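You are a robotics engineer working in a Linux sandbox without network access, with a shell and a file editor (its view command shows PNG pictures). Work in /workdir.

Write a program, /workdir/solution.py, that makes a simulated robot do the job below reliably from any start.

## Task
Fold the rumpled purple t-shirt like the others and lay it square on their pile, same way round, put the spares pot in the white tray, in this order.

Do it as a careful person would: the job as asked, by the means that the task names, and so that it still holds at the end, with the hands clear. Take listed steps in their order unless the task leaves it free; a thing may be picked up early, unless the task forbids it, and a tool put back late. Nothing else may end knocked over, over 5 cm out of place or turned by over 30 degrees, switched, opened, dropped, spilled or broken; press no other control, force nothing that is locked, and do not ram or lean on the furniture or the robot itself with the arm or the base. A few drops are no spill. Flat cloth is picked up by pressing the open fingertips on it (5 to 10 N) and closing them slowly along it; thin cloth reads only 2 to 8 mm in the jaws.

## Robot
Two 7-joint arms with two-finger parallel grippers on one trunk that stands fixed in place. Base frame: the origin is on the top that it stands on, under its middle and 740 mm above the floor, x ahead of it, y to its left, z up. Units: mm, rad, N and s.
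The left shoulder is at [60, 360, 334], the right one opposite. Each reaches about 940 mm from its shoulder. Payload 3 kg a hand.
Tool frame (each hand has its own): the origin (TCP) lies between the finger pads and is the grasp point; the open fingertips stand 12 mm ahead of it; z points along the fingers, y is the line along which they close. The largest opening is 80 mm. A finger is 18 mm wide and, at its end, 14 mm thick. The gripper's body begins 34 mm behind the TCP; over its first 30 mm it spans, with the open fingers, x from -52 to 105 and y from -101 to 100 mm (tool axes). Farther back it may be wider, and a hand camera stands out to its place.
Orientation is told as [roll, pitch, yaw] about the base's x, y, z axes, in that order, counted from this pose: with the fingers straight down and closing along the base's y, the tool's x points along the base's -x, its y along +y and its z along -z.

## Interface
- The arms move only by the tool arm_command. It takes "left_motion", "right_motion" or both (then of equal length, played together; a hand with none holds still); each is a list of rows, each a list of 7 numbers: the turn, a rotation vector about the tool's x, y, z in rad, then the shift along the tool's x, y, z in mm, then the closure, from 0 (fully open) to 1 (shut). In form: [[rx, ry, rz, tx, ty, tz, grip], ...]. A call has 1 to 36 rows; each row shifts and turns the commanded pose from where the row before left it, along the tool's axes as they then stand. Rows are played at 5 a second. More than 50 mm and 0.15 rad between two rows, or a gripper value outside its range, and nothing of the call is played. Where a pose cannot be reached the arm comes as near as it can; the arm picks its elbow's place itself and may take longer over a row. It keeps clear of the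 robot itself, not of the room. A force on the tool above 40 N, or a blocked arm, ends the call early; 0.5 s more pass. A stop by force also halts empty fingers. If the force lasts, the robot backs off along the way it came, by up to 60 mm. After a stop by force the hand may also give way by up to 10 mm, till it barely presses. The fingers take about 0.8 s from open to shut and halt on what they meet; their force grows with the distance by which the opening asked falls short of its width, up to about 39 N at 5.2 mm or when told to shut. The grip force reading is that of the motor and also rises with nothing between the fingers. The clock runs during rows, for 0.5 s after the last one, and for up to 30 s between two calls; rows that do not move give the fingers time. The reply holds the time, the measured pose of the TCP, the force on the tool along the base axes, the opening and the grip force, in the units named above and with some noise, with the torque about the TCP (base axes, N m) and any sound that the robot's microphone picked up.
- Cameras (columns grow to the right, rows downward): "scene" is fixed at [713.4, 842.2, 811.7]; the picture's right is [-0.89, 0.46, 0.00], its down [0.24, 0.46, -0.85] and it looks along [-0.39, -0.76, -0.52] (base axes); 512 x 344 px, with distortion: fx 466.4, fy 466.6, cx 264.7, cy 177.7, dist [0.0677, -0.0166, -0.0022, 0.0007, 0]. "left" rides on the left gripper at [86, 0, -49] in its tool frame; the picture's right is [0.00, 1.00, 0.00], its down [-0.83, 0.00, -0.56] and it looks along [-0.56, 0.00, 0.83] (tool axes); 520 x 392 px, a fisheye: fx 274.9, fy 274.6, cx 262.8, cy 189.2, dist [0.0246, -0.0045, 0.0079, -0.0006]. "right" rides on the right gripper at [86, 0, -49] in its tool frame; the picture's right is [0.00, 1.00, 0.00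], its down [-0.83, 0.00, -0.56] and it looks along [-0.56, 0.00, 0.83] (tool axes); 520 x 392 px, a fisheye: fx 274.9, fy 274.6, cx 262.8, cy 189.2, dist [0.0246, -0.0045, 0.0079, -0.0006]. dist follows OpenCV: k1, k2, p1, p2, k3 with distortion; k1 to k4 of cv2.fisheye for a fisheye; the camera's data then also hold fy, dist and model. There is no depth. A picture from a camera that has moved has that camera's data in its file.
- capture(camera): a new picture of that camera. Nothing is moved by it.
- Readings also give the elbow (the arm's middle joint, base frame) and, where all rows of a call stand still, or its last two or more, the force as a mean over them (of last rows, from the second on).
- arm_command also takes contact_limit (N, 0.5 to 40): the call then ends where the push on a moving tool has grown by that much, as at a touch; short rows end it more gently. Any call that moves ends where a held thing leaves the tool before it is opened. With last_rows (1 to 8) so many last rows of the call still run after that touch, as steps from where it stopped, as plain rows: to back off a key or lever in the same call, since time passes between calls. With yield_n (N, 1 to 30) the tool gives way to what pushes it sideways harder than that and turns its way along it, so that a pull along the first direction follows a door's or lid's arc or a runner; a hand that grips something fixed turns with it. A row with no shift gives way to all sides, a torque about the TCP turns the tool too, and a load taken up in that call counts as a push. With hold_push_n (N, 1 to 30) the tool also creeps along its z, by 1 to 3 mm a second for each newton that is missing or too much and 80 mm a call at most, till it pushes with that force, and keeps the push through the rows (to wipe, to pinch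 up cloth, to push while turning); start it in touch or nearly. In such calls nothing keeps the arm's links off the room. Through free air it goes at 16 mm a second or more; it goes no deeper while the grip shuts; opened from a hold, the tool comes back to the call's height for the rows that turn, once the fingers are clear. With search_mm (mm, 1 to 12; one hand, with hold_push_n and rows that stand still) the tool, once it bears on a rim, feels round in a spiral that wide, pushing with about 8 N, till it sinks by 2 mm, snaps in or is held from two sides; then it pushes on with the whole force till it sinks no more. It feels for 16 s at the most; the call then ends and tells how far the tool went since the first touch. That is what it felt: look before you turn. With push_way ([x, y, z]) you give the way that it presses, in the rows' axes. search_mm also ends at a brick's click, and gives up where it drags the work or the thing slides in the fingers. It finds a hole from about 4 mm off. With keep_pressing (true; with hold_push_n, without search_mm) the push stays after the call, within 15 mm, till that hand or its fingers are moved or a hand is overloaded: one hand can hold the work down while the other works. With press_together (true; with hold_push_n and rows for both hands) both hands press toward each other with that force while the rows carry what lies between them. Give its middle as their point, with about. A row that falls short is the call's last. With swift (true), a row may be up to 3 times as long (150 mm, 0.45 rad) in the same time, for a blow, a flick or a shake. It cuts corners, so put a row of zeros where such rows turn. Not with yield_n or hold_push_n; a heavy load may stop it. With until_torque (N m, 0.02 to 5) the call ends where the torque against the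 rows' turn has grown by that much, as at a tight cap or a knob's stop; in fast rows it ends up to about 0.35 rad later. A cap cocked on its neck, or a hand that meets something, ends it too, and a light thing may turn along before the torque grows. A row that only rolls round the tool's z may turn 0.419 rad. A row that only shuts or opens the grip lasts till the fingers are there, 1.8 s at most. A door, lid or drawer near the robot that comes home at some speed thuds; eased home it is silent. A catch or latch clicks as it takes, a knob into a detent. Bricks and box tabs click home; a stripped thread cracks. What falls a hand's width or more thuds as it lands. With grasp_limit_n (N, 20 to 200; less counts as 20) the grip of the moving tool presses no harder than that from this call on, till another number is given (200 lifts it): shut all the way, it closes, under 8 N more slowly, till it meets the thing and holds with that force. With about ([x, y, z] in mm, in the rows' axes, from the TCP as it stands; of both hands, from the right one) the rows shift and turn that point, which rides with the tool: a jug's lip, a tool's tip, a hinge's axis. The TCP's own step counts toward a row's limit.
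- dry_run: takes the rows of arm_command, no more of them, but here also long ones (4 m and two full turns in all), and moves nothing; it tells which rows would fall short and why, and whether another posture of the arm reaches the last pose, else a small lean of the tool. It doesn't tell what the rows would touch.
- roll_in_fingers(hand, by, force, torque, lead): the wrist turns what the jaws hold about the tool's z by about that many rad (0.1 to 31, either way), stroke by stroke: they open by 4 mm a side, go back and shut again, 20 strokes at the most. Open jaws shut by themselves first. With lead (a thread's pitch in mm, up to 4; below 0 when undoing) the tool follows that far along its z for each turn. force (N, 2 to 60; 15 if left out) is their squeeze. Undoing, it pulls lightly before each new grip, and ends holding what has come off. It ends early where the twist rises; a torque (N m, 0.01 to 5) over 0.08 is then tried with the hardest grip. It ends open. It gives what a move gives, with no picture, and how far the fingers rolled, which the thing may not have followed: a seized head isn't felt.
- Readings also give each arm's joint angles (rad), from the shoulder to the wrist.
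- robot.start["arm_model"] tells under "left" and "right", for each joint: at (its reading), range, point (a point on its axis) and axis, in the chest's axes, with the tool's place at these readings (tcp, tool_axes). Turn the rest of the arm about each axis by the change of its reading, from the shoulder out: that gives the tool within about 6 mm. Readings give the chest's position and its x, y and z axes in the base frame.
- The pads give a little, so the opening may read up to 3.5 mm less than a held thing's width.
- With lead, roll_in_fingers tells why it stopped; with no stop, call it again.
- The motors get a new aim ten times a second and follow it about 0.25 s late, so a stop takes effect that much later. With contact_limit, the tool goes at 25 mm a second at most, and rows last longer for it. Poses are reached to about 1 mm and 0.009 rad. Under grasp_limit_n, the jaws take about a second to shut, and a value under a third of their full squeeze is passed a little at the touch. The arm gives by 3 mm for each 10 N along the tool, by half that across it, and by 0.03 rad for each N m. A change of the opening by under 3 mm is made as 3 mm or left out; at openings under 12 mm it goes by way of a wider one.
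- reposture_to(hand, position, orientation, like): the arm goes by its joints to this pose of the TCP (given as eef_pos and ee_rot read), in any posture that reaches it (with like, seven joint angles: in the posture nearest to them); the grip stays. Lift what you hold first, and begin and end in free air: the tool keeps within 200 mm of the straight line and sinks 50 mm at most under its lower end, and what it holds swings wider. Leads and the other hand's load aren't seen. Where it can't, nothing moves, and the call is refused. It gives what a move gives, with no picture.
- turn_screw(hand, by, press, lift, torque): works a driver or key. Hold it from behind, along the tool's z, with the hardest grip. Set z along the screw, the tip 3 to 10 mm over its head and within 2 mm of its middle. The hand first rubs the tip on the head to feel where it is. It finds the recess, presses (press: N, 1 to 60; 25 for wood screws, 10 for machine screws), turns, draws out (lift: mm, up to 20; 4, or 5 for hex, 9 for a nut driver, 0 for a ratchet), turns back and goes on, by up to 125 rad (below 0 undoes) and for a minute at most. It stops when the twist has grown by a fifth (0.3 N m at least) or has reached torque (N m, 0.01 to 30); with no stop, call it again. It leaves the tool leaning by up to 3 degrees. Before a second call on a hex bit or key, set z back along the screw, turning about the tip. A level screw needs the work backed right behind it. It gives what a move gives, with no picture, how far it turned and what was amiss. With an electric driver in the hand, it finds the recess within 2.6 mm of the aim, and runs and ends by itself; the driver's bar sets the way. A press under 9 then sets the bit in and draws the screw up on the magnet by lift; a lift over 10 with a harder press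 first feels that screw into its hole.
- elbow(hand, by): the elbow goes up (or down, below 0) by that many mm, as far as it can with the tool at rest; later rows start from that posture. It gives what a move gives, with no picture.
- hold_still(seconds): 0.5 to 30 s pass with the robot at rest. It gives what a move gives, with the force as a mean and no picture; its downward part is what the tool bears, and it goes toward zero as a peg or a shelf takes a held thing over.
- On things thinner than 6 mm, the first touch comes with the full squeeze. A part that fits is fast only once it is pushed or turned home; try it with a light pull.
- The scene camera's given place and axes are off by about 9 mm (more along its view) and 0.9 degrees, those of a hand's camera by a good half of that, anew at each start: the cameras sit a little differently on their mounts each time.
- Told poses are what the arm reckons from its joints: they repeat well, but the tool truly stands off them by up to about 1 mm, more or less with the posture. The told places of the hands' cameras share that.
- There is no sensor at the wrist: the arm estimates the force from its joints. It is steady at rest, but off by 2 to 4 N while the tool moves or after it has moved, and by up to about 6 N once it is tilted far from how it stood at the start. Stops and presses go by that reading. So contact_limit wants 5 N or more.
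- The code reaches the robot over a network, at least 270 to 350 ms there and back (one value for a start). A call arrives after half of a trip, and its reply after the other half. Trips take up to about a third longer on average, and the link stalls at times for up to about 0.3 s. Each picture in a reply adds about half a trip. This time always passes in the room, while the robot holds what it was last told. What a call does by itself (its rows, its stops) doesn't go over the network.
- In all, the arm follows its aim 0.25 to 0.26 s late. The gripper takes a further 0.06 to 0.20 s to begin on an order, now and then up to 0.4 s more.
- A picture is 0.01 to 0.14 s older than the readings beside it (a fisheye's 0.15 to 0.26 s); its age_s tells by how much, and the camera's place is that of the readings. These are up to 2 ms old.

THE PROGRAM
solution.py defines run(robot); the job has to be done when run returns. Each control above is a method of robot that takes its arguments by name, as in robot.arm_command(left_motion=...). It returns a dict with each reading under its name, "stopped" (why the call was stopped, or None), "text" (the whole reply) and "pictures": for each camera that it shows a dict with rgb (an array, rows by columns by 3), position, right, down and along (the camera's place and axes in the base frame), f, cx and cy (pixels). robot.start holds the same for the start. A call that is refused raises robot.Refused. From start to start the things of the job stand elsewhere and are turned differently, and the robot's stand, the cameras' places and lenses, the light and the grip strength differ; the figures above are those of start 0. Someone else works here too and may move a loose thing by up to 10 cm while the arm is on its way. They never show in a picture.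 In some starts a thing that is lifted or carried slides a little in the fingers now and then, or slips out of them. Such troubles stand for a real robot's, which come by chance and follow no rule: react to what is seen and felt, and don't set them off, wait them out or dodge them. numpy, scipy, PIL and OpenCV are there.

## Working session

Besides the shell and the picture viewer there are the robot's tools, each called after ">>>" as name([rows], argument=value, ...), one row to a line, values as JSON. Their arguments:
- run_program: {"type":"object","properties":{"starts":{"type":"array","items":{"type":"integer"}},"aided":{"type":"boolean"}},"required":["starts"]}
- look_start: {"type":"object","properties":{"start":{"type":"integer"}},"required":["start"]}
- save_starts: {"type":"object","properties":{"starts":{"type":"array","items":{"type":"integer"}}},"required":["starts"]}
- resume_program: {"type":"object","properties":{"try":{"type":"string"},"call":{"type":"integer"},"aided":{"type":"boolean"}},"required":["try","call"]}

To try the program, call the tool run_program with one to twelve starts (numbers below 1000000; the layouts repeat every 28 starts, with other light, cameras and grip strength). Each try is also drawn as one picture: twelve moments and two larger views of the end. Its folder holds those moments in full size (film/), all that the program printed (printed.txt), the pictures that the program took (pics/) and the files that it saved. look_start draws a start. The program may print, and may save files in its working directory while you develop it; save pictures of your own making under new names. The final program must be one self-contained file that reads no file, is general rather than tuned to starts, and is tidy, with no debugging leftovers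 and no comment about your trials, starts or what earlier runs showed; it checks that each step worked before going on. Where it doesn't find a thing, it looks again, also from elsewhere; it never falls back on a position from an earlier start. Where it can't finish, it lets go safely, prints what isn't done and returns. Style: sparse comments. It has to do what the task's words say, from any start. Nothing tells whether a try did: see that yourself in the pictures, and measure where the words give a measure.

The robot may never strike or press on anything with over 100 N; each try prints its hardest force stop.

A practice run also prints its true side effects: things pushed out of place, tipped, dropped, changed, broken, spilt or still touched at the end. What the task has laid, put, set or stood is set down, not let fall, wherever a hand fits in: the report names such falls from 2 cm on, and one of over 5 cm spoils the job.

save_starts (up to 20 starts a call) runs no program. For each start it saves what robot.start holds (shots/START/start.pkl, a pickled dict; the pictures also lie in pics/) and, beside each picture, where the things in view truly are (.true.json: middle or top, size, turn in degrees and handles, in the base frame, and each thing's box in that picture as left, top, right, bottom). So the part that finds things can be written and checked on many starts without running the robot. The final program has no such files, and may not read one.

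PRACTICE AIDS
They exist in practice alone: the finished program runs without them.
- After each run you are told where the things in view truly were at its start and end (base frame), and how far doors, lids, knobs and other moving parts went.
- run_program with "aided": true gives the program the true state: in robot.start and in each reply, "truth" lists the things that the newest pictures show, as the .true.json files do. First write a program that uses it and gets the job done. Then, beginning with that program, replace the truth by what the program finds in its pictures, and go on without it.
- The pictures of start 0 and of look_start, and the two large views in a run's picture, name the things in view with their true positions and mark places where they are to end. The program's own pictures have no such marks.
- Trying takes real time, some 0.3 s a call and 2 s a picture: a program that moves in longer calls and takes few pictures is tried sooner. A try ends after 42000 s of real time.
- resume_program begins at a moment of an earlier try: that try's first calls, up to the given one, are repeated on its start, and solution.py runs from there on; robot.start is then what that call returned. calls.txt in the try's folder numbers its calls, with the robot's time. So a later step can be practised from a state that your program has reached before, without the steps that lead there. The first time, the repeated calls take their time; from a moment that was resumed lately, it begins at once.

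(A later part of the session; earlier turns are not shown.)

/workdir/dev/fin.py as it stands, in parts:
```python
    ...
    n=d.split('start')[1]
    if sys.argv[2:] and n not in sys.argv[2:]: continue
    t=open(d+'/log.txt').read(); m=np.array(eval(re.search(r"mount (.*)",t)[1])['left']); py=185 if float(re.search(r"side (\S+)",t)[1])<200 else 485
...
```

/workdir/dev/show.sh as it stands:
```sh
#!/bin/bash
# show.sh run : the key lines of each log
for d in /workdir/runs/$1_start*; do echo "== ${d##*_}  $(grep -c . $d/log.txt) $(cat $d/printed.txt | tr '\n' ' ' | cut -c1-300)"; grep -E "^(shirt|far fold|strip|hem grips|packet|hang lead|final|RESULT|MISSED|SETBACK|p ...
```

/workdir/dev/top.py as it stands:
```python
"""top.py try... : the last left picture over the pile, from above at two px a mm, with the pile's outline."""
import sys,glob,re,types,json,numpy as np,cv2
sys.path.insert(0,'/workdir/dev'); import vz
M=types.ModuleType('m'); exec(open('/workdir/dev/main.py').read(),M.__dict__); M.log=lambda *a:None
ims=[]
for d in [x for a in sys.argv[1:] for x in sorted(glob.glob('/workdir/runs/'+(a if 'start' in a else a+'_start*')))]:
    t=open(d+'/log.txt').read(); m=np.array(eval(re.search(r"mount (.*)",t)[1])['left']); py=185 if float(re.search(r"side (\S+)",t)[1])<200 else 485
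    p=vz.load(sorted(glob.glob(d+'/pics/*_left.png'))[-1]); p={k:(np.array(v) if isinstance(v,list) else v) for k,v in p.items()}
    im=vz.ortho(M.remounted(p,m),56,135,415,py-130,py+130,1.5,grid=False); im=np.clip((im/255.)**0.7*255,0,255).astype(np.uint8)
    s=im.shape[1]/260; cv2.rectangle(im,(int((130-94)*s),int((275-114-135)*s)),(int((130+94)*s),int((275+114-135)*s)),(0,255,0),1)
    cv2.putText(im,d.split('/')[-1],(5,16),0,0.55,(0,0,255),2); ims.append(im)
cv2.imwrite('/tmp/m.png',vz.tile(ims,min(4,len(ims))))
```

>>> run_program(starts=[84,85,86,87,88,89,90,91,92,93,94,95])

```text
start 84: the program ran to its end; ended at 275 s after 113 calls; force stops 0; side effects: none; picture: runs/058_start84/film.png
truly, at the start (base frame, mm): purple t-shirt middle [244.0, 104.0, 22.0], its own corners (two of the hem, then the upper outer ends) [[299.0, 110.0, 3.0], [238.0, 100.0, 2.0], [232.0, 173.0, 1.0], [248.0, -19.0, 2.0]], the middle of its top edge [189.0, 86.0, 2.0], 22% lying open; spares pot middle [40.0, -150.0, 17.0], turned 95.0 degrees; order tray top [315.0, -341.0, 4.0], turned -136.0 degrees; white tray middle [315.0, -341.0, 11.0], turned -136.0 degrees
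truly, at the end (base frame, mm): purple t-shirt middle [272.0, 487.0, 57.0], its own corners (two of the hem, then the upper outer ends) [[188.0, 451.0, 45.0], [218.0, 530.0, 47.0], [219.0, 430.0, 69.0], [218.0, 557.0, 56.0]], the middle of its top edge [156.0, 474.0, 33.0], 25% lying open; spares pot middle [313.0, -346.0, 21.0], turned 84.0 degrees; order tray top [315.0, -341.0, 4.0], turned -136.0 degrees; white tray middle [315.0, -341.0, 11.0], turned -136.0 degrees; folded purple t-shirt middle [275.0, 485.0, 31.0], turned 91.0 degrees; folded purple t-shirt middle [265.0, 481.0, 10.0], turned 89.0 degrees

start 85: the program ran to its end; ended at 272 s after 115 calls; force stops 0; side effects: none; picture: runs/058_start85/film.png
truly, at the start (base frame, mm): purple t-shirt middle [212.0, 45.0, 22.0], its own corners (two of the hem, then the upper outer ends) [[264.0, 65.0, 3.0], [208.0, 40.0, 2.0], [184.0, 110.0, 1.0], [247.0, -73.0, 2.0]], the middle of its top edge [164.0, 14.0, 2.0], 22% lying open; spares pot middle [131.0, -145.0, 17.0], turned -120.0 degrees; order tray top [295.0, -222.0, 4.0], turned 94.0 degrees; white tray middle [295.0, -222.0, 11.0], turned 94.0 degrees
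truly, at the end (base frame, mm): purple t-shirt middle [270.0, 484.0, 56.0], its own corners (two of the hem, then the upper outer ends) [[187.0, 432.0, 48.0], [197.0, 548.0, 43.0], [219.0, 432.0, 72.0], [210.0, 540.0, 62.0]], the middle of its top edge [158.0, 490.0, 39.0], 26% lying open; spares pot middle [296.0, -222.0, 21.0], turned -140.0 degrees; order tray top [295.0, -222.0, 4.0], turned 94.0 degrees; white tray middle [295.0, -222.0, 11.0], turned 94.0 degrees; folded purple t-shirt middle [275.0, 485.0, 31.0], turned 91.0 degrees; folded purple t-shirt middle [265.0, 481.0, 10.0], turned 89.0 degrees

start 86: the program ran to its end; ended at 268 s after 113 calls; force stops 0; side effects: none; picture: runs/058_start86/film.png
truly, at the start (base frame, mm): purple t-shirt middle [313.0, 123.0, 22.0], its own corners (two of the hem, then the upper outer ends) [[358.0, 156.0, 3.0], [310.0, 116.0, 2.0], [268.0, 176.0, 1.0], [380.0, 19.0, 1.0]], the middle of its top edge [276.0, 79.0, 2.0], 22% lying open; spares pot middle [52.0, -177.0, 17.0], turned -151.0 degrees; order tray top [277.0, -146.0, 4.0], turned -162.0 degrees; white tray middle [277.0, -146.0, 11.0], turned -162.0 degrees
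truly, at the end (base frame, mm): purple t-shirt middle [277.0, 483.0, 56.0], its own corners (two of the hem, then the upper outer ends) [[193.0, 427.0, 45.0], [199.0, 515.0, 46.0], [227.0, 425.0, 69.0], [223.0, 539.0, 61.0]], the middle of its top edge [157.0, 490.0, 40.0], 26% lying open; spares pot middle [274.0, -150.0, 21.0], turned 139.0 degrees; order tray top [277.0, -146.0, 4.0], turned -162.0 degrees; white tray middle [277.0, -146.0, 11.0], turned -162.0 degrees; folded purple t-shirt middle [275.0, 485.0, 31.0], turned 91.0 degrees; folded purple t-shirt middle [265.0, 481.0, 10.0], turned 89.0 degrees

start 87: the program ran to its end; ended at 10 s after 4 calls; force stops 0; side effects: none; picture: runs/058_start87/film.png
truly, at the start (base frame, mm): purple t-shirt middle [279.0, 13.0, 22.0], its own corners (two of the hem, then the upper outer ends) [[334.0, 13.0, 3.0], [273.0, 9.0, 2.0], [275.0, 83.0, 1.0], [270.0, -110.0, 2.0]], the middle of its top edge [222.0, 0.0, 2.0], 22% lying open; spares pot middle [64.0, -194.0, 17.0], turned -101.0 degrees; order tray top [256.0, -355.0, 4.0], turned 148.0 degrees; white tray middle [256.0, -355.0, 11.0], turned 148.0 degrees
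truly, at the end (base frame, mm): purple t-shirt middle [279.0, 13.0, 22.0], its own corners (two of the hem, then the upper outer ends) [[334.0, 13.0, 3.0], [273.0, 9.0, 2.0], [275.0, 83.0, 1.0], [270.0, -110.0, 2.0]], the middle of its top edge [222.0, 0.0, 2.0], 22% lying open; spares pot middle [64.0, -194.0, 17.0], turned -101.0 degrees; order tray top [256.0, -355.0, 4.0], turned 148.0 degrees; white tray middle [256.0, -355.0, 11.0], turned 148.0 degrees; folded purple t-shirt middle [275.0, 485.0, 31.0], turned 91.0 degrees; folded purple t-shirt middle [265.0, 481.0, 10.0], turned 89.0 degrees
Not done: neither the shirt nor the pot, because a move ended early (stopped in row 23 (right hand): the arm was blocked (forearm on something outside); the commanded pose is now the measured one).

start 88: the program ran to its end; ended at 289 s after 119 calls; force stops 0; side effects: none; picture: runs/058_start88/film.png
truly, at the start (base frame, mm): purple t-shirt middle [252.0, -136.0, 22.0], its own corners (two of the hem, then the upper outer ends) [[303.0, -112.0, 3.0], [248.0, -142.0, 2.0], [219.0, -74.0, 1.0], [297.0, -250.0, 2.0]], the middle of its top edge [207.0, -171.0, 2.0], 22% lying open; spares pot middle [251.0, -412.0, 17.0], turned -67.0 degrees; order tray top [132.0, -645.0, 4.0], turned 135.0 degrees; white tray middle [132.0, -645.0, 11.0], turned 135.0 degrees
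truly, at the end (base frame, mm): purple t-shirt middle [269.0, 169.0, 53.0], its own corners (two of the hem, then the upper outer ends) [[198.0, 83.0, 6.0], [207.0, 230.0, 43.0], [218.0, 130.0, 56.0], [207.0, 102.0, 43.0]], the middle of its top edge [155.0, 197.0, 32.0], 31% lying open; spares pot middle [129.0, -648.0, 21.0], turned -67.0 degrees; order tray top [132.0, -645.0, 4.0], turned 135.0 degrees; white tray middle [132.0, -645.0, 11.0], turned 135.0 degrees; folded purple t-shirt middle [275.0, 185.0, 31.0], turned 91.0 degrees; folded purple t-shirt middle [265.0, 181.0, 10.0], turned 89.0 degrees
Not done: folding the shirt on to the pile, because it does not lie square on the pile.

start 89: the program ran to its end; ended at 285 s after 121 calls; force stops 0; side effects: none; picture: runs/058_start89/film.png
truly, at the start (base frame, mm): purple t-shirt middle [270.0, 14.0, 22.0], its own corners (two of the hem, then the upper outer ends) [[309.0, 54.0, 3.0], [268.0, 7.0, 2.0], [217.0, 60.0, 1.0], [352.0, -78.0, 1.0]], the middle of its top edge [239.0, -35.0, 2.0], 22% lying open; spares pot middle [168.0, -218.0, 17.0], turned 78.0 degrees; order tray top [343.0, -257.0, 4.0], turned 10.0 degrees; white tray middle [343.0, -257.0, 11.0], turned 10.0 degrees
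truly, at the end (base frame, mm): purple t-shirt middle [276.0, 481.0, 57.0], its own corners (two of the hem, then the upper outer ends) [[191.0, 426.0, 45.0], [201.0, 522.0, 48.0], [238.0, 432.0, 68.0], [206.0, 508.0, 49.0]], the middle of its top edge [169.0, 508.0, 44.0], 27% lying open; spares pot middle [336.0, -262.0, 21.0], turned 29.0 degrees; order tray top [343.0, -257.0, 4.0], turned 10.0 degrees; white tray middle [343.0, -257.0, 11.0], turned 10.0 degrees; folded purple t-shirt middle [275.0, 485.0, 31.0], turned 91.0 degrees; folded purple t-shirt middle [265.0, 481.0, 10.0], turned 89.0 degrees
Not done: folding the shirt on to the pile, because the finished pile was not found.

start 90: the program ran to its end; ended at 287 s after 119 calls; force stops 0; side effects: none; picture: runs/058_start90/film.png
truly, at the start (base frame, mm): purple t-shirt middle [197.0, 118.0, 22.0], its own corners (two of the hem, then the upper outer ends) [[252.0, 131.0, 3.0], [192.0, 114.0, 2.0], [178.0, 186.0, 1.0], [217.0, -3.0, 1.0]], the middle of its top edge [145.0, 93.0, 2.0], 22% lying open; spares pot middle [201.0, -173.0, 17.0], turned 126.0 degrees; order tray top [340.0, -311.0, 4.0], turned -65.0 degrees; white tray middle [340.0, -311.0, 11.0], turned -65.0 degrees
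truly, at the end (base frame, mm): purple t-shirt middle [275.0, 485.0, 58.0], its own corners (two of the hem, then the upper outer ends) [[195.0, 421.0, 43.0], [200.0, 532.0, 43.0], [229.0, 434.0, 75.0], [212.0, 535.0, 62.0]], the middle of its top edge [173.0, 487.0, 43.0], 26% lying open; spares pot middle [341.0, -313.0, 21.0], turned 124.0 degrees; order tray top [340.0, -311.0, 4.0], turned -65.0 degrees; white tray middle [340.0, -311.0, 11.0], turned -65.0 degrees; folded purple t-shirt middle [277.0, 485.0, 31.0], turned 91.0 degrees; folded purple t-shirt middle [266.0, 481.0, 10.0], turned 89.0 degrees

start 91: the program ran to its end; ended at 281 s after 113 calls; force stops 0; side effects: none; picture: runs/058_start91/film.png
truly, at the start (base frame, mm): purple t-shirt middle [321.0, -172.0, 22.0], its own corners (two of the hem, then the upper outer ends) [[367.0, -140.0, 3.0], [318.0, -179.0, 2.0], [277.0, -118.0, 1.0], [386.0, -277.0, 2.0]], the middle of its top edge [283.0, -215.0, 2.0], 22% lying open; spares pot middle [137.0, -615.0, 17.0], turned -33.0 degrees; order tray top [338.0, -449.0, 4.0], turned -4.0 degrees
truly, at the end (base frame, mm): purple t-shirt middle [277.0, 184.0, 57.0], its own corners (two of the hem, then the upper outer ends) [[199.0, 120.0, 43.0], [201.0, 214.0, 48.0], [233.0, 130.0, 72.0], [224.0, 234.0, 67.0]], the middle of its top edge [173.0, 198.0, 45.0], 26% lying open; spares pot middle [335.0, -449.0, 21.0], turned -34.0 degrees; order tray top [338.0, -449.0, 4.0], turned -4.0 degrees; white tray middle [338.0, -449.0, 11.0], turned -4.0 degrees; folded purple t-shirt middle [275.0, 185.0, 31.0], turned 91.0 degrees; folded purple t-shirt middle [265.0, 181.0, 10.0], turned 89.0 degrees

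start 92: the program ran to its end; ended at 256 s after 113 calls; force stops 0; side effects: none; picture: runs/058_start92/film.png
truly, at the start (base frame, mm): purple t-shirt middle [214.0, 146.0, 22.0], its own corners (two of the hem, then the upper outer ends) [[255.0, 184.0, 3.0], [212.0, 139.0, 2.0], [164.0, 195.0, 1.0], [291.0, 50.0, 2.0]], the middle of its top edge [181.0, 99.0, 2.0], 22% lying open; spares pot middle [166.0, -131.0, 17.0], turned 176.0 degrees; order tray top [312.0, -290.0, 4.0], turned 127.0 degrees; white tray middle [312.0, -290.0, 11.0], turned 127.0 degrees
truly, at the end (base frame, mm): purple t-shirt middle [271.0, 479.0, 54.0], its own corners (two of the hem, then the upper outer ends) [[193.0, 433.0, 43.0], [200.0, 539.0, 47.0], [223.0, 419.0, 69.0], [199.0, 517.0, 43.0]], the middle of its top edge [155.0, 480.0, 30.0], 28% lying open; spares pot middle [314.0, -293.0, 21.0], turned 176.0 degrees; order tray top [312.0, -290.0, 4.0], turned 127.0 degrees; white tray middle [312.0, -290.0, 11.0], turned 127.0 degrees; folded purple t-shirt middle [275.0, 485.0, 31.0], turned 91.0 degrees; folded purple t-shirt middle [265.0, 481.0, 10.0], turned 89.0 degrees

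start 93: the program ran to its end; ended at 156 s after 76 calls; force stops 0; side effects: none; picture: runs/058_start93/film.png
truly, at the start (base frame, mm): purple t-shirt middle [305.0, 34.0, 22.0], its own corners (two of the hem, then the upper outer ends) [[354.0, 60.0, 3.0], [301.0, 28.0, 2.0], [269.0, 95.0, 1.0], [354.0, -79.0, 2.0]], the middle of its top edge [261.0, -3.0, 2.0], 22% lying open; spares pot middle [95.0, -211.0, 17.0], turned -94.0 degrees; order tray top [231.0, -282.0, 4.0], turned 91.0 degrees; white tray middle [231.0, -282.0, 11.0], turned 91.0 degrees
truly, at the end (base frame, mm): purple t-shirt middle [273.0, 172.0, 12.0], its own corners (two of the hem, then the upper outer ends) [[375.0, 389.0, 4.0], [433.0, 126.0, 2.0], [222.0, -73.0, 16.0], [235.0, 136.0, 23.0]], the middle of its top edge [285.0, 180.0, 16.0], 52% lying open; spares pot middle [236.0, -289.0, 21.0], turned -125.0 degrees; order tray top [231.0, -282.0, 4.0], turned 91.0 degrees; white tray middle [231.0, -282.0, 11.0], turned 91.0 degrees; folded purple t-shirt middle [275.0, 485.0, 31.0], turned 91.0 degrees; folded purple t-shirt middle [265.0, 481.0, 10.0], turned 89.0 degrees
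Starting the shirt afresh, because the second sleeve does not show.
Not done: folding the shirt on to the pile, because a sleeve was not found.

start 94: the program ran to its end; ended at 270 s after 115 calls; force stops 0; side effects: none; picture: runs/058_start94/film.png
truly, at the start (base frame, mm): purple t-shirt middle [302.0, 28.0, 22.0], its own corners (two of the hem, then the upper outer ends) [[357.0, 41.0, 3.0], [297.0, 23.0, 2.0], [283.0, 96.0, 1.0], [322.0, -93.0, 2.0]], the middle of its top edge [250.0, 3.0, 2.0], 22% lying open; spares pot middle [104.0, -170.0, 17.0], turned -29.0 degrees; order tray top [342.0, -178.0, 4.0], turned 96.0 degrees; white tray middle [342.0, -178.0, 11.0], turned 96.0 degrees
truly, at the end (base frame, mm): purple t-shirt middle [277.0, 483.0, 57.0], its own corners (two of the hem, then the upper outer ends) [[203.0, 409.0, 43.0], [183.0, 523.0, 49.0], [237.0, 422.0, 75.0], [221.0, 535.0, 58.0]], the middle of its top edge [166.0, 479.0, 43.0], 26% lying open; spares pot middle [341.0, -174.0, 21.0], turned -59.0 degrees; order tray top [342.0, -178.0, 4.0], turned 96.0 degrees; white tray middle [342.0, -178.0, 11.0], turned 96.0 degrees; folded purple t-shirt middle [275.0, 485.0, 31.0], turned 91.0 degrees; folded purple t-shirt middle [265.0, 481.0, 10.0], turned 89.0 degrees

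start 95: the program ran to its end; ended at 294 s after 117 calls; force stops 0; side effects: none; picture: runs/058_start95/film.png
truly, at the start (base frame, mm): purple t-shirt middle [235.0, 48.0, 22.0], its own corners (two of the hem, then the upper outer ends) [[290.0, 53.0, 3.0], [229.0, 44.0, 2.0], [225.0, 118.0, 1.0], [237.0, -75.0, 1.0]], the middle of its top edge [180.0, 31.0, 2.0], 22% lying open; spares pot middle [147.0, -187.0, 17.0], turned 108.0 degrees; order tray top [281.0, -291.0, 4.0], turned 59.0 degrees; white tray middle [281.0, -291.0, 11.0], turned 59.0 degrees
truly, at the end (base frame, mm): purple t-shirt middle [275.0, 487.0, 59.0], its own corners (two of the hem, then the upper outer ends) [[224.0, 441.0, 44.0], [194.0, 536.0, 49.0], [242.0, 430.0, 73.0], [215.0, 552.0, 59.0]], the middle of its top edge [177.0, 474.0, 53.0], 23% lying open; spares pot middle [273.0, -296.0, 21.0], turned 68.0 degrees; order tray top [281.0, -291.0, 4.0], turned 59.0 degrees; white tray middle [281.0, -291.0, 11.0], turned 59.0 degrees; folded purple t-shirt middle [277.0, 485.0, 31.0], turned 92.0 degrees; folded purple t-shirt middle [267.0, 480.0, 10.0], turned 89.0 degrees
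```

```bash
cd /workdir/dev; cat ../runs/058_start87/log.txt | cut -c1-400; python3 fin.py 058; W=230 ./show.sh 058 | grep -vE "^(RESULT done|placed)"
```

```text
  l n=9 t=2.5 [404.3, 200.1, 378.2] off [-0.08, 0.1, 1.02] w 47.9 F [-1.1, 0.4, -0.6] q [0.3, -0.1, -0.0, 2.1, 0.2, 1.8, 0.3]
  r n=9 t=2.5 [404.3, -299.5, 387.3] off [-0.08, 0.5, 0.12] w 48.4 F [0.9, -1.2, 0.3] q [0.2, -0.2, -0.1, 2.1, 0.1, 1.9, 0.1]
   look left []
   look right []
  l n=23 t=10.0 [399.7, 310.7, 307.9] off [-0.3, -12.37, 7.9] w 47.9 F [0.6, 3.5, -1.3] q [0.6, -0.6, -0.4, 2.6, -0.3, 1.2, -2.2]
  r n=23 t=10.0 [400.5, -273.9, 307.7] off [0.5, -1.97, 7.7] w 48.4 F [1.4, -1.4, 2.4] q [0.6, -0.5, -0.3, 2.6, -0.2, 1.2, -2.2]
   TEXT stopped in row 23 (right hand): the arm was blocked (forearm on something outside); the commanded pose is now the measured one ['the right forearm leant on something, up to 37 N', 'stops so far: 1', 'stopped in row 23 (right hand): the arm was blocked (forearm on something outside); the commanded pose is now the measured one']
== start84  183 
shirt neck [385.9, 356.7] hem [475.0, -84.0] diag 449.6 axis 82.6 near v [-84, -96, -96, -91, -89, -94, -98]
far fold 60.7 64.4 release -109.1 -83.4
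strip [330.2, -7.2] 86.3 hem -46.8 -60.0 top 367.1 sides [(-70, 72), (-78, 78), (-79, 81), (-72, 85), (-63, 86), (-90, 90), (-68, 90)]
hem grips {'right': (-57.3), 'left': (64.4)} {'left': (-39.8), 'right': (-27.2)}
packet [354.8, 146.4] length 226.2 extent 0.0 220.6 sides [(-83, 83), (-80, 77), (-94, 76), (-102, 75), (-89, 73), (-83, 68)]
hang lead 3.6 rise 1.4 corner 82.1 short 5.8 spread 57
final [271.5, 485.5] [1.0, 0.0] 229.0 183.0 from [279.3, 484.5]
   TEXT stopped in row 6 (right hand): the force on the tool changed by as much as was asked; the commanded pose now lies on the row's line, as far along as the tool got ["stopped in row 6 (right hand): the force on the tool chang
== start85  185 
shirt neck [366.8, 364.6] hem [472.0, -67.0] diag 444.2 axis 84.8 near v [-91, -95, -91, -83, -79, -81, -82]
far fold 58.1 81.0 release -107.5 -51.5
strip [328.2, -6.7] 84.0 hem -41.8 -59.8 top 376.0 sides [(-80, 81), (-85, 84), (-83, 83), (-76, 84), (-76, 80), (-82, 81), (-79, 83)]
hem grips {'right': (-54.2), 'left': (73.9)} {'left': (-28.4), 'right': (-34.8)}
packet [352.9, 153.2] length 228.3 extent 0.0 220.0 sides [(-81, 81), (-82, 80), (-86, 77), (-93, 73), (-88, 72), (-86, 70)]
hang lead 2.0 rise 0.0 corner 90.5 short -2.5 spread 57
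final [270.3, 481.6] [1.0, 0.0] 225.6 196.0 from [276.9, 484.0]
   TEXT stopped in row 6 (right hand): the force on the tool changed by as much as was asked; the commanded pose now lies on the row's line, as far along as the tool got ["stopped in row 6 (right hand): the force on the tool chang
== start86  183 
shirt neck [368.8, 364.9] hem [470.0, -61.0] diag 437.8 axis 84.5 near v [-82, -88, -86, -80, -72, -77, -77]
far fold 65.6 82.0 release -109.4 -49.2
strip [335.8, -0.9] 84.6 hem -45.7 -60.1 top 369.0 sides [(-78, 82), (-83, 83), (-83, 80), (-79, 80), (-73, 78), (-80, 79), (-77, 81)]
hem grips {'right': (-59.5), 'left': (70.4)} {'left': (-34.2), 'right': (-38.7)}
packet [352.9, 147.3] length 233.8 extent -0.1 221.7 sides [(-82, 81), (-80, 81), (-80, 81), (-83, 81), (-83, 81), (-86, 76)]
hang lead 0.1 rise 0.5 corner 83.9 short 4.0 spread 57
final [271.5, 480.5] [1.0, -0.0] 225.3 184.3 from [278.3, 482.8]
   TEXT stopped in row 6 (right hand): the force on the tool changed by as much as was asked; the commanded pose now lies on the row's line, as far along as the tool got ["stopped in row 6 (right hand): the force on the tool chang
== start87  7 Not done: neither the shirt nor the pot, because a move ended early (stopped in row 23 (right hand): the arm was blocked (forearm on something outside); the commanded pose is now the measured one). 
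   TEXT stopped in row 23 (right hand): the arm was blocked (forearm on something outside); the commanded pose is now the measured one ['the right forearm leant on something, up to 37 N', 'stops so far: 1', 'stopped in row 23 (rig
== start88  190 Not done: folding the shirt on to the pile, because it does not lie square on the pile. 
shirt neck [369.8, 69.8] hem [481.0, -358.0] diag 442.0 axis 85.7 near v [-80, -88, -86, -81, -74, -79, -76]
far fold 66.4 82.0 release -109.1 -53.0
strip [345.9, -292.6] 86.8 hem -50.9 -60.1 top 365.1 sides [(-71, 78), (-81, 80), (-80, 79), (-77, 78), (-71, 79), (-82, 80), (-70, 81)]
hem grips {'left': (-54.1), 'right': (71.8)} {'left': (-43.1), 'right': (-43.7)}
packet [357.8, -143.8] length 229.9 extent 0.0 216.7 sides [(-80, 80), (-80, 76), (-78, 76), (-84, 77), (-75, 80), (-75, 76)]
hang lead 0.7 rise 0.0 corner 85.4 short 2.5 spread 57
final [268.0, 162.5] [1.0, 0.0] 232.0 227.0 from [279.1, 182.5]
RESULT FAILED folding the shirt on to the pile it does not lie square on the pile
   TEXT stopped in row 6 (right hand): the force on the tool changed by as much as was asked; the commanded pose now lies on the row's line, as far along as the tool got ["stopped in row 6 (right hand): the force on the tool chang
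== start89  189 Not done: folding the shirt on to the pile, because the finished pile was not found. 
shirt neck [363.8, 371.4] hem [472.0, -65.0] diag 449.6 axis 85.1 near v [-81, -87, -86, -81, -73, -79, -78]
far fold 66.2 82.0 release -107.3 -44.1
strip [331.3, -1.7] 84.4 hem -44.2 -59.9 top 378.0 sides [(-74, 74), (-81, 82), (-82, 86), (-80, 87), (-75, 83), (-81, 81), (-80, 81)]
hem grips {'right': (-57.3), 'left': (67.4)} {'left': (-33.0), 'right': (-37.2)}
packet [350.8, 161.3] length 227.7 extent 0.0 214.9 sides [(-85, 84), (-83, 84), (-81, 80), (-83, 80), (-80, 79), (-78, 79)]
hang lead 4.9 rise 0.0 corner 87.7 short 1.8 spread 58.5
RESULT FAILED folding the shirt on to the pile the finished pile was not found
   TEXT stopped in row 6 (right hand): the force on the tool changed by as much as was asked; the commanded pose now lies on the row's line, as far along as the tool got ["stopped in row 6 (right hand): the force on the tool chang
== start90  189 
shirt neck [376.8, 374.9] hem [483.0, -73.0] diag 460.3 axis 84.5 near v [-93, -96, -95, -89, -85, -93, -94]
far fold 56.7 67.9 release -109.7 -68.2
strip [328.5, -5.0] 85.2 hem -46.3 -60.1 top 384.9 sides [(-77, 73), (-82, 82), (-81, 86), (-76, 89), (-67, 87), (-87, 88), (-78, 89)]
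hem grips {'right': (-54.9), 'left': (68.2)} {'left': (-32.8), 'right': (-39.3)}
packet [355.7, 166.7] length 225.4 extent 0.0 211.8 sides [(-83, 84), (-84, 82), (-93, 79), (-94, 77), (-89, 76), (-89, 75)]
hang lead 3.3 rise -0.2 corner 92.5 short -3.5 spread 58.0
final [273.0, 486.0] [1.0, 0.0] 230.0 204.0 from [276.9, 485.0]
   TEXT stopped in row 6 (right hand): the force on the tool changed by as much as was asked; the commanded pose now lies on the row's line, as far along as the tool got ["stopped in row 6 (right hand): the force on the tool chang
== start91  183 
shirt neck [366.9, 69.6] hem [455.0, -364.0] diag 442.5 axis 82.6 near v [-72, -77, -77, -76, -74, -81, -84]
far fold 73.0 79.5 release -107.2 -56.7
strip [328.8, -291.9] 84.3 hem -58.9 -60.1 top 365.6 sides [(-68, 73), (-75, 75), (-78, 76), (-77, 76), (-74, 77), (-82, 81), (-81, 83)]
hem grips {'left': (-53.3), 'right': (65.6)} {'left': (-38.1), 'right': (-42.9)}
packet [351.2, -142.1] length 228.4 extent 0.0 215.9 sides [(-80, 80), (-80, 79), (-85, 77), (-89, 76), (-91, 74), (-87, 71)]
hang lead 2.1 rise 0.0 corner 85.8 short 2.1 spread 57
final [273.2, 183.1] [1.0, 0.0] 219.9 194.2 from [279.2, 183.7]
   TEXT stopped in row 6 (right hand): the force on the tool changed by as much as was asked; the commanded pose now lies on the row's line, as far along as the tool got ["stopped in row 6 (right hand): the force on the tool chang
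== start92  183 
shirt neck [359.8, 361.8] hem [471.0, -67.0] diag 443.0 axis 85.7 near v [-78, -87, -84, -80, -66, -80, -84]
far fold 67.6 80.0 release -105.6 -53.6
strip [333.7, 0.0] 87.0 hem -46.1 -59.9 top 365.3 sides [(-74, 80), (-81, 80), (-78, 81), (-73, 83), (-60, 83), (-85, 84), (-74, 85)]
hem grips {'right': (-56.5), 'left': (72.4)} {'left': (-38.6), 'right': (-39.1)}
packet [346.2, 146.5] length 232.4 extent 0.0 223.8 sides [(-79, 79), (-79, 78), (-79, 78), (-89, 78), (-86, 75), (-72, 71)]
hang lead 3.6 rise 3.8 corner 77.2 short 10.7 spread 57
final [272.2, 484.6] [1.0, 0.0] 224.0 198.7 from [278.1, 482.2]
   TEXT stopped in row 6 (right hand): the force on the tool changed by as much as was asked; the commanded pose now lies on the row's line, as far along as the tool got ["stopped in row 6 (right hand): the force on the tool chang
== start93  114 Starting the shirt afresh, because the second sleeve does not show. Not done: folding the shirt on to the pile, because a sleeve was not found. 
RESULT FAILED folding the shirt on to the pile a sleeve was not found
   TEXT stopped in row 6 (right hand): the force on the tool changed by as much as was asked; the commanded pose now lies on the row's line, as far along as the tool got ["stopped in row 6 (right hand): the force on the tool chang
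== start94  185 
shirt neck [378.9, 363.2] hem [463.0, -76.0] diag 447.2 axis 82.0 near v [-75, -86, -86, -83, -74, -85, -88]
far fold 69.1 74.9 release -112.4 -69.9
strip [332.0, -6.5] 86.3 hem -47.5 -59.7 top 370.8 sides [(-80, 78), (-81, 82), (-79, 82), (-75, 84), (-61, 84), (-88, 86), (-67, 90)]
hem grips {'right': (-59.1), 'left': (70.8)} {'left': (-40.5), 'right': (-40.5)}
packet [349.5, 146.8] length 230.7 extent 0.0 213.4 sides [(-81, 82), (-82, 80), (-90, 80), (-85, 81), (-83, 81), (-87, 80)]
hang lead 6.2 rise 2.1 corner 80.6 short 7.3 spread 57
final [273.5, 485.0] [1.0, 0.0] 223.0 202.0 from [278.2, 484.1]
   TEXT stopped in row 6 (right hand): the force on the tool changed by as much as was asked; the commanded pose now lies on the row's line, as far along as the tool got ["stopped in row 6 (right hand): the force on the tool chang
== start95  189 
shirt neck [385.8, 364.6] hem [482.0, -66.0] diag 441.2 axis 83.7 near v [-91, -94, -91, -84, -78, -92, -92]
   EMPTY ['right']
far fold 59.6 68.5 release -98.7 -79.3
strip [352.0, -11.5] 89.0 hem -41.5 -59.9 top 374.8 sides [(-77, 73), (-78, 79), (-75, 83), (-67, 85), (-58, 87), (-91, 89), (-65, 92)]
hem grips {'right': (-59.9), 'left': (66.0)} {'left': (-34.5), 'right': (-34.5)}
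   EMPTY ['left']
packet [371.4, 156.0] length 221.0 extent -1.1 216.3 sides [(-76, 80), (-83, 78), (-99, 78), (-97, 78), (-93, 78), (-94, 77)]
hang lead -2.8 rise 6.5 corner 71.9 short 16.0 spread 57
final [278.7, 494.7] [1.0, 0.0] 220.6 195.9 from [279.6, 484.1]
   TEXT stopped in row 6 (right hand): the force on the tool changed by as much as was asked; the commanded pose now lies on the row's line, as far along as the tool got ["stopped in row 6 (right hand): the force on the tool changTraceback (most recent call last):
  File "/workdir/dev/fin.py", line 9, in <module>
    t=open(d+'/log.txt').read(); m=np.array(eval(re.search(r"mount (.*)",t)[1])['left']); py=185 if float(re.search(r"side (\S+)",t)[1])<200 else 485
                                                 ~~~~~~~~~~~~~~~~~~~~~~~~~~^^^
TypeError: 'NoneType' object is not subscriptable
```

View /tmp/m.png

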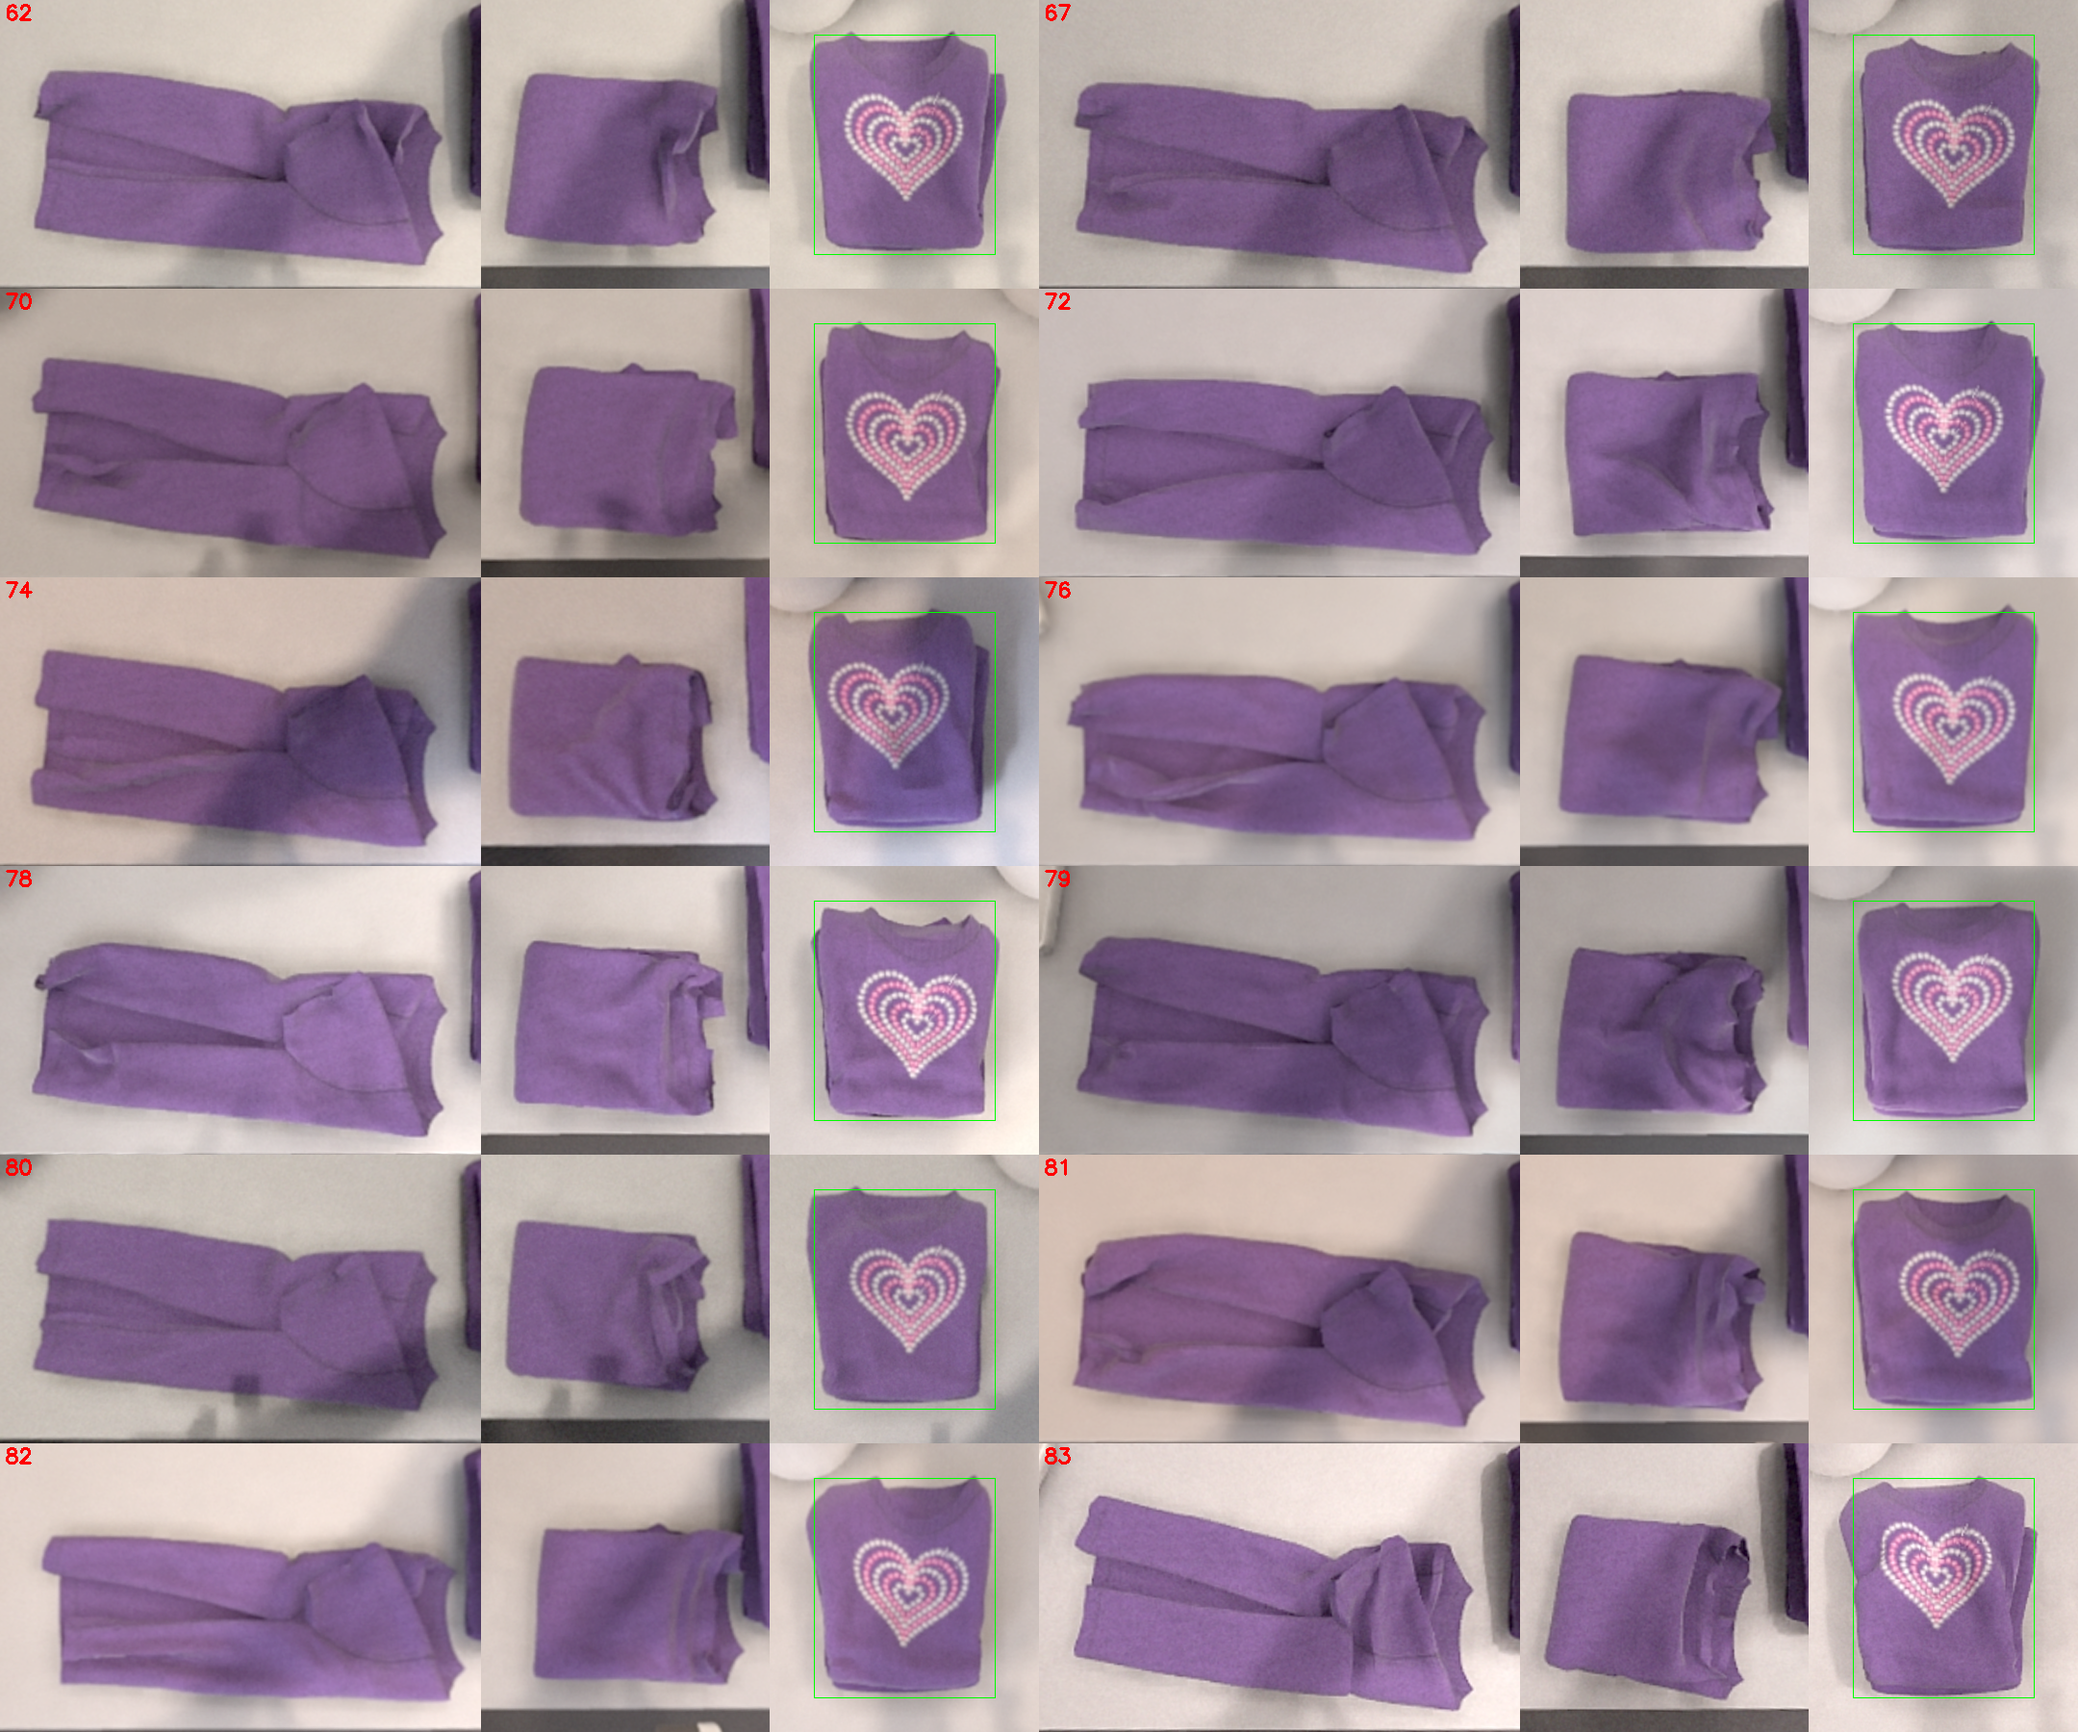

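```bash
cd /workdir/dev; sed -i "s|    if sys.argv\[2:\] and n not in sys.argv\[2:\]: continue|    if sys.argv[2:] and n not in sys.argv[2:] or 'STEP fold_in_half' not in open(d+'/log.txt').read(): continue|" fin.py; sed -i "s|^    t=open(d+'/log.txt').read(); m=|    if 'STEP check_pile' not in open(d+'/log.txt').read(): continue\n    t=open(d+'/log.txt').read(); m=|" top.py; rm /tmp/m.png; python3 fin.py 058; python3 -c "
import cv2; a=cv2.imread('/tmp/m.png'); cv2.imwrite('/tmp/m.png',cv2.resize(a,None,fx=0.85,fy=0.85,interpolation=cv2.INTER_AREA))"
```

```text
(no output)
```

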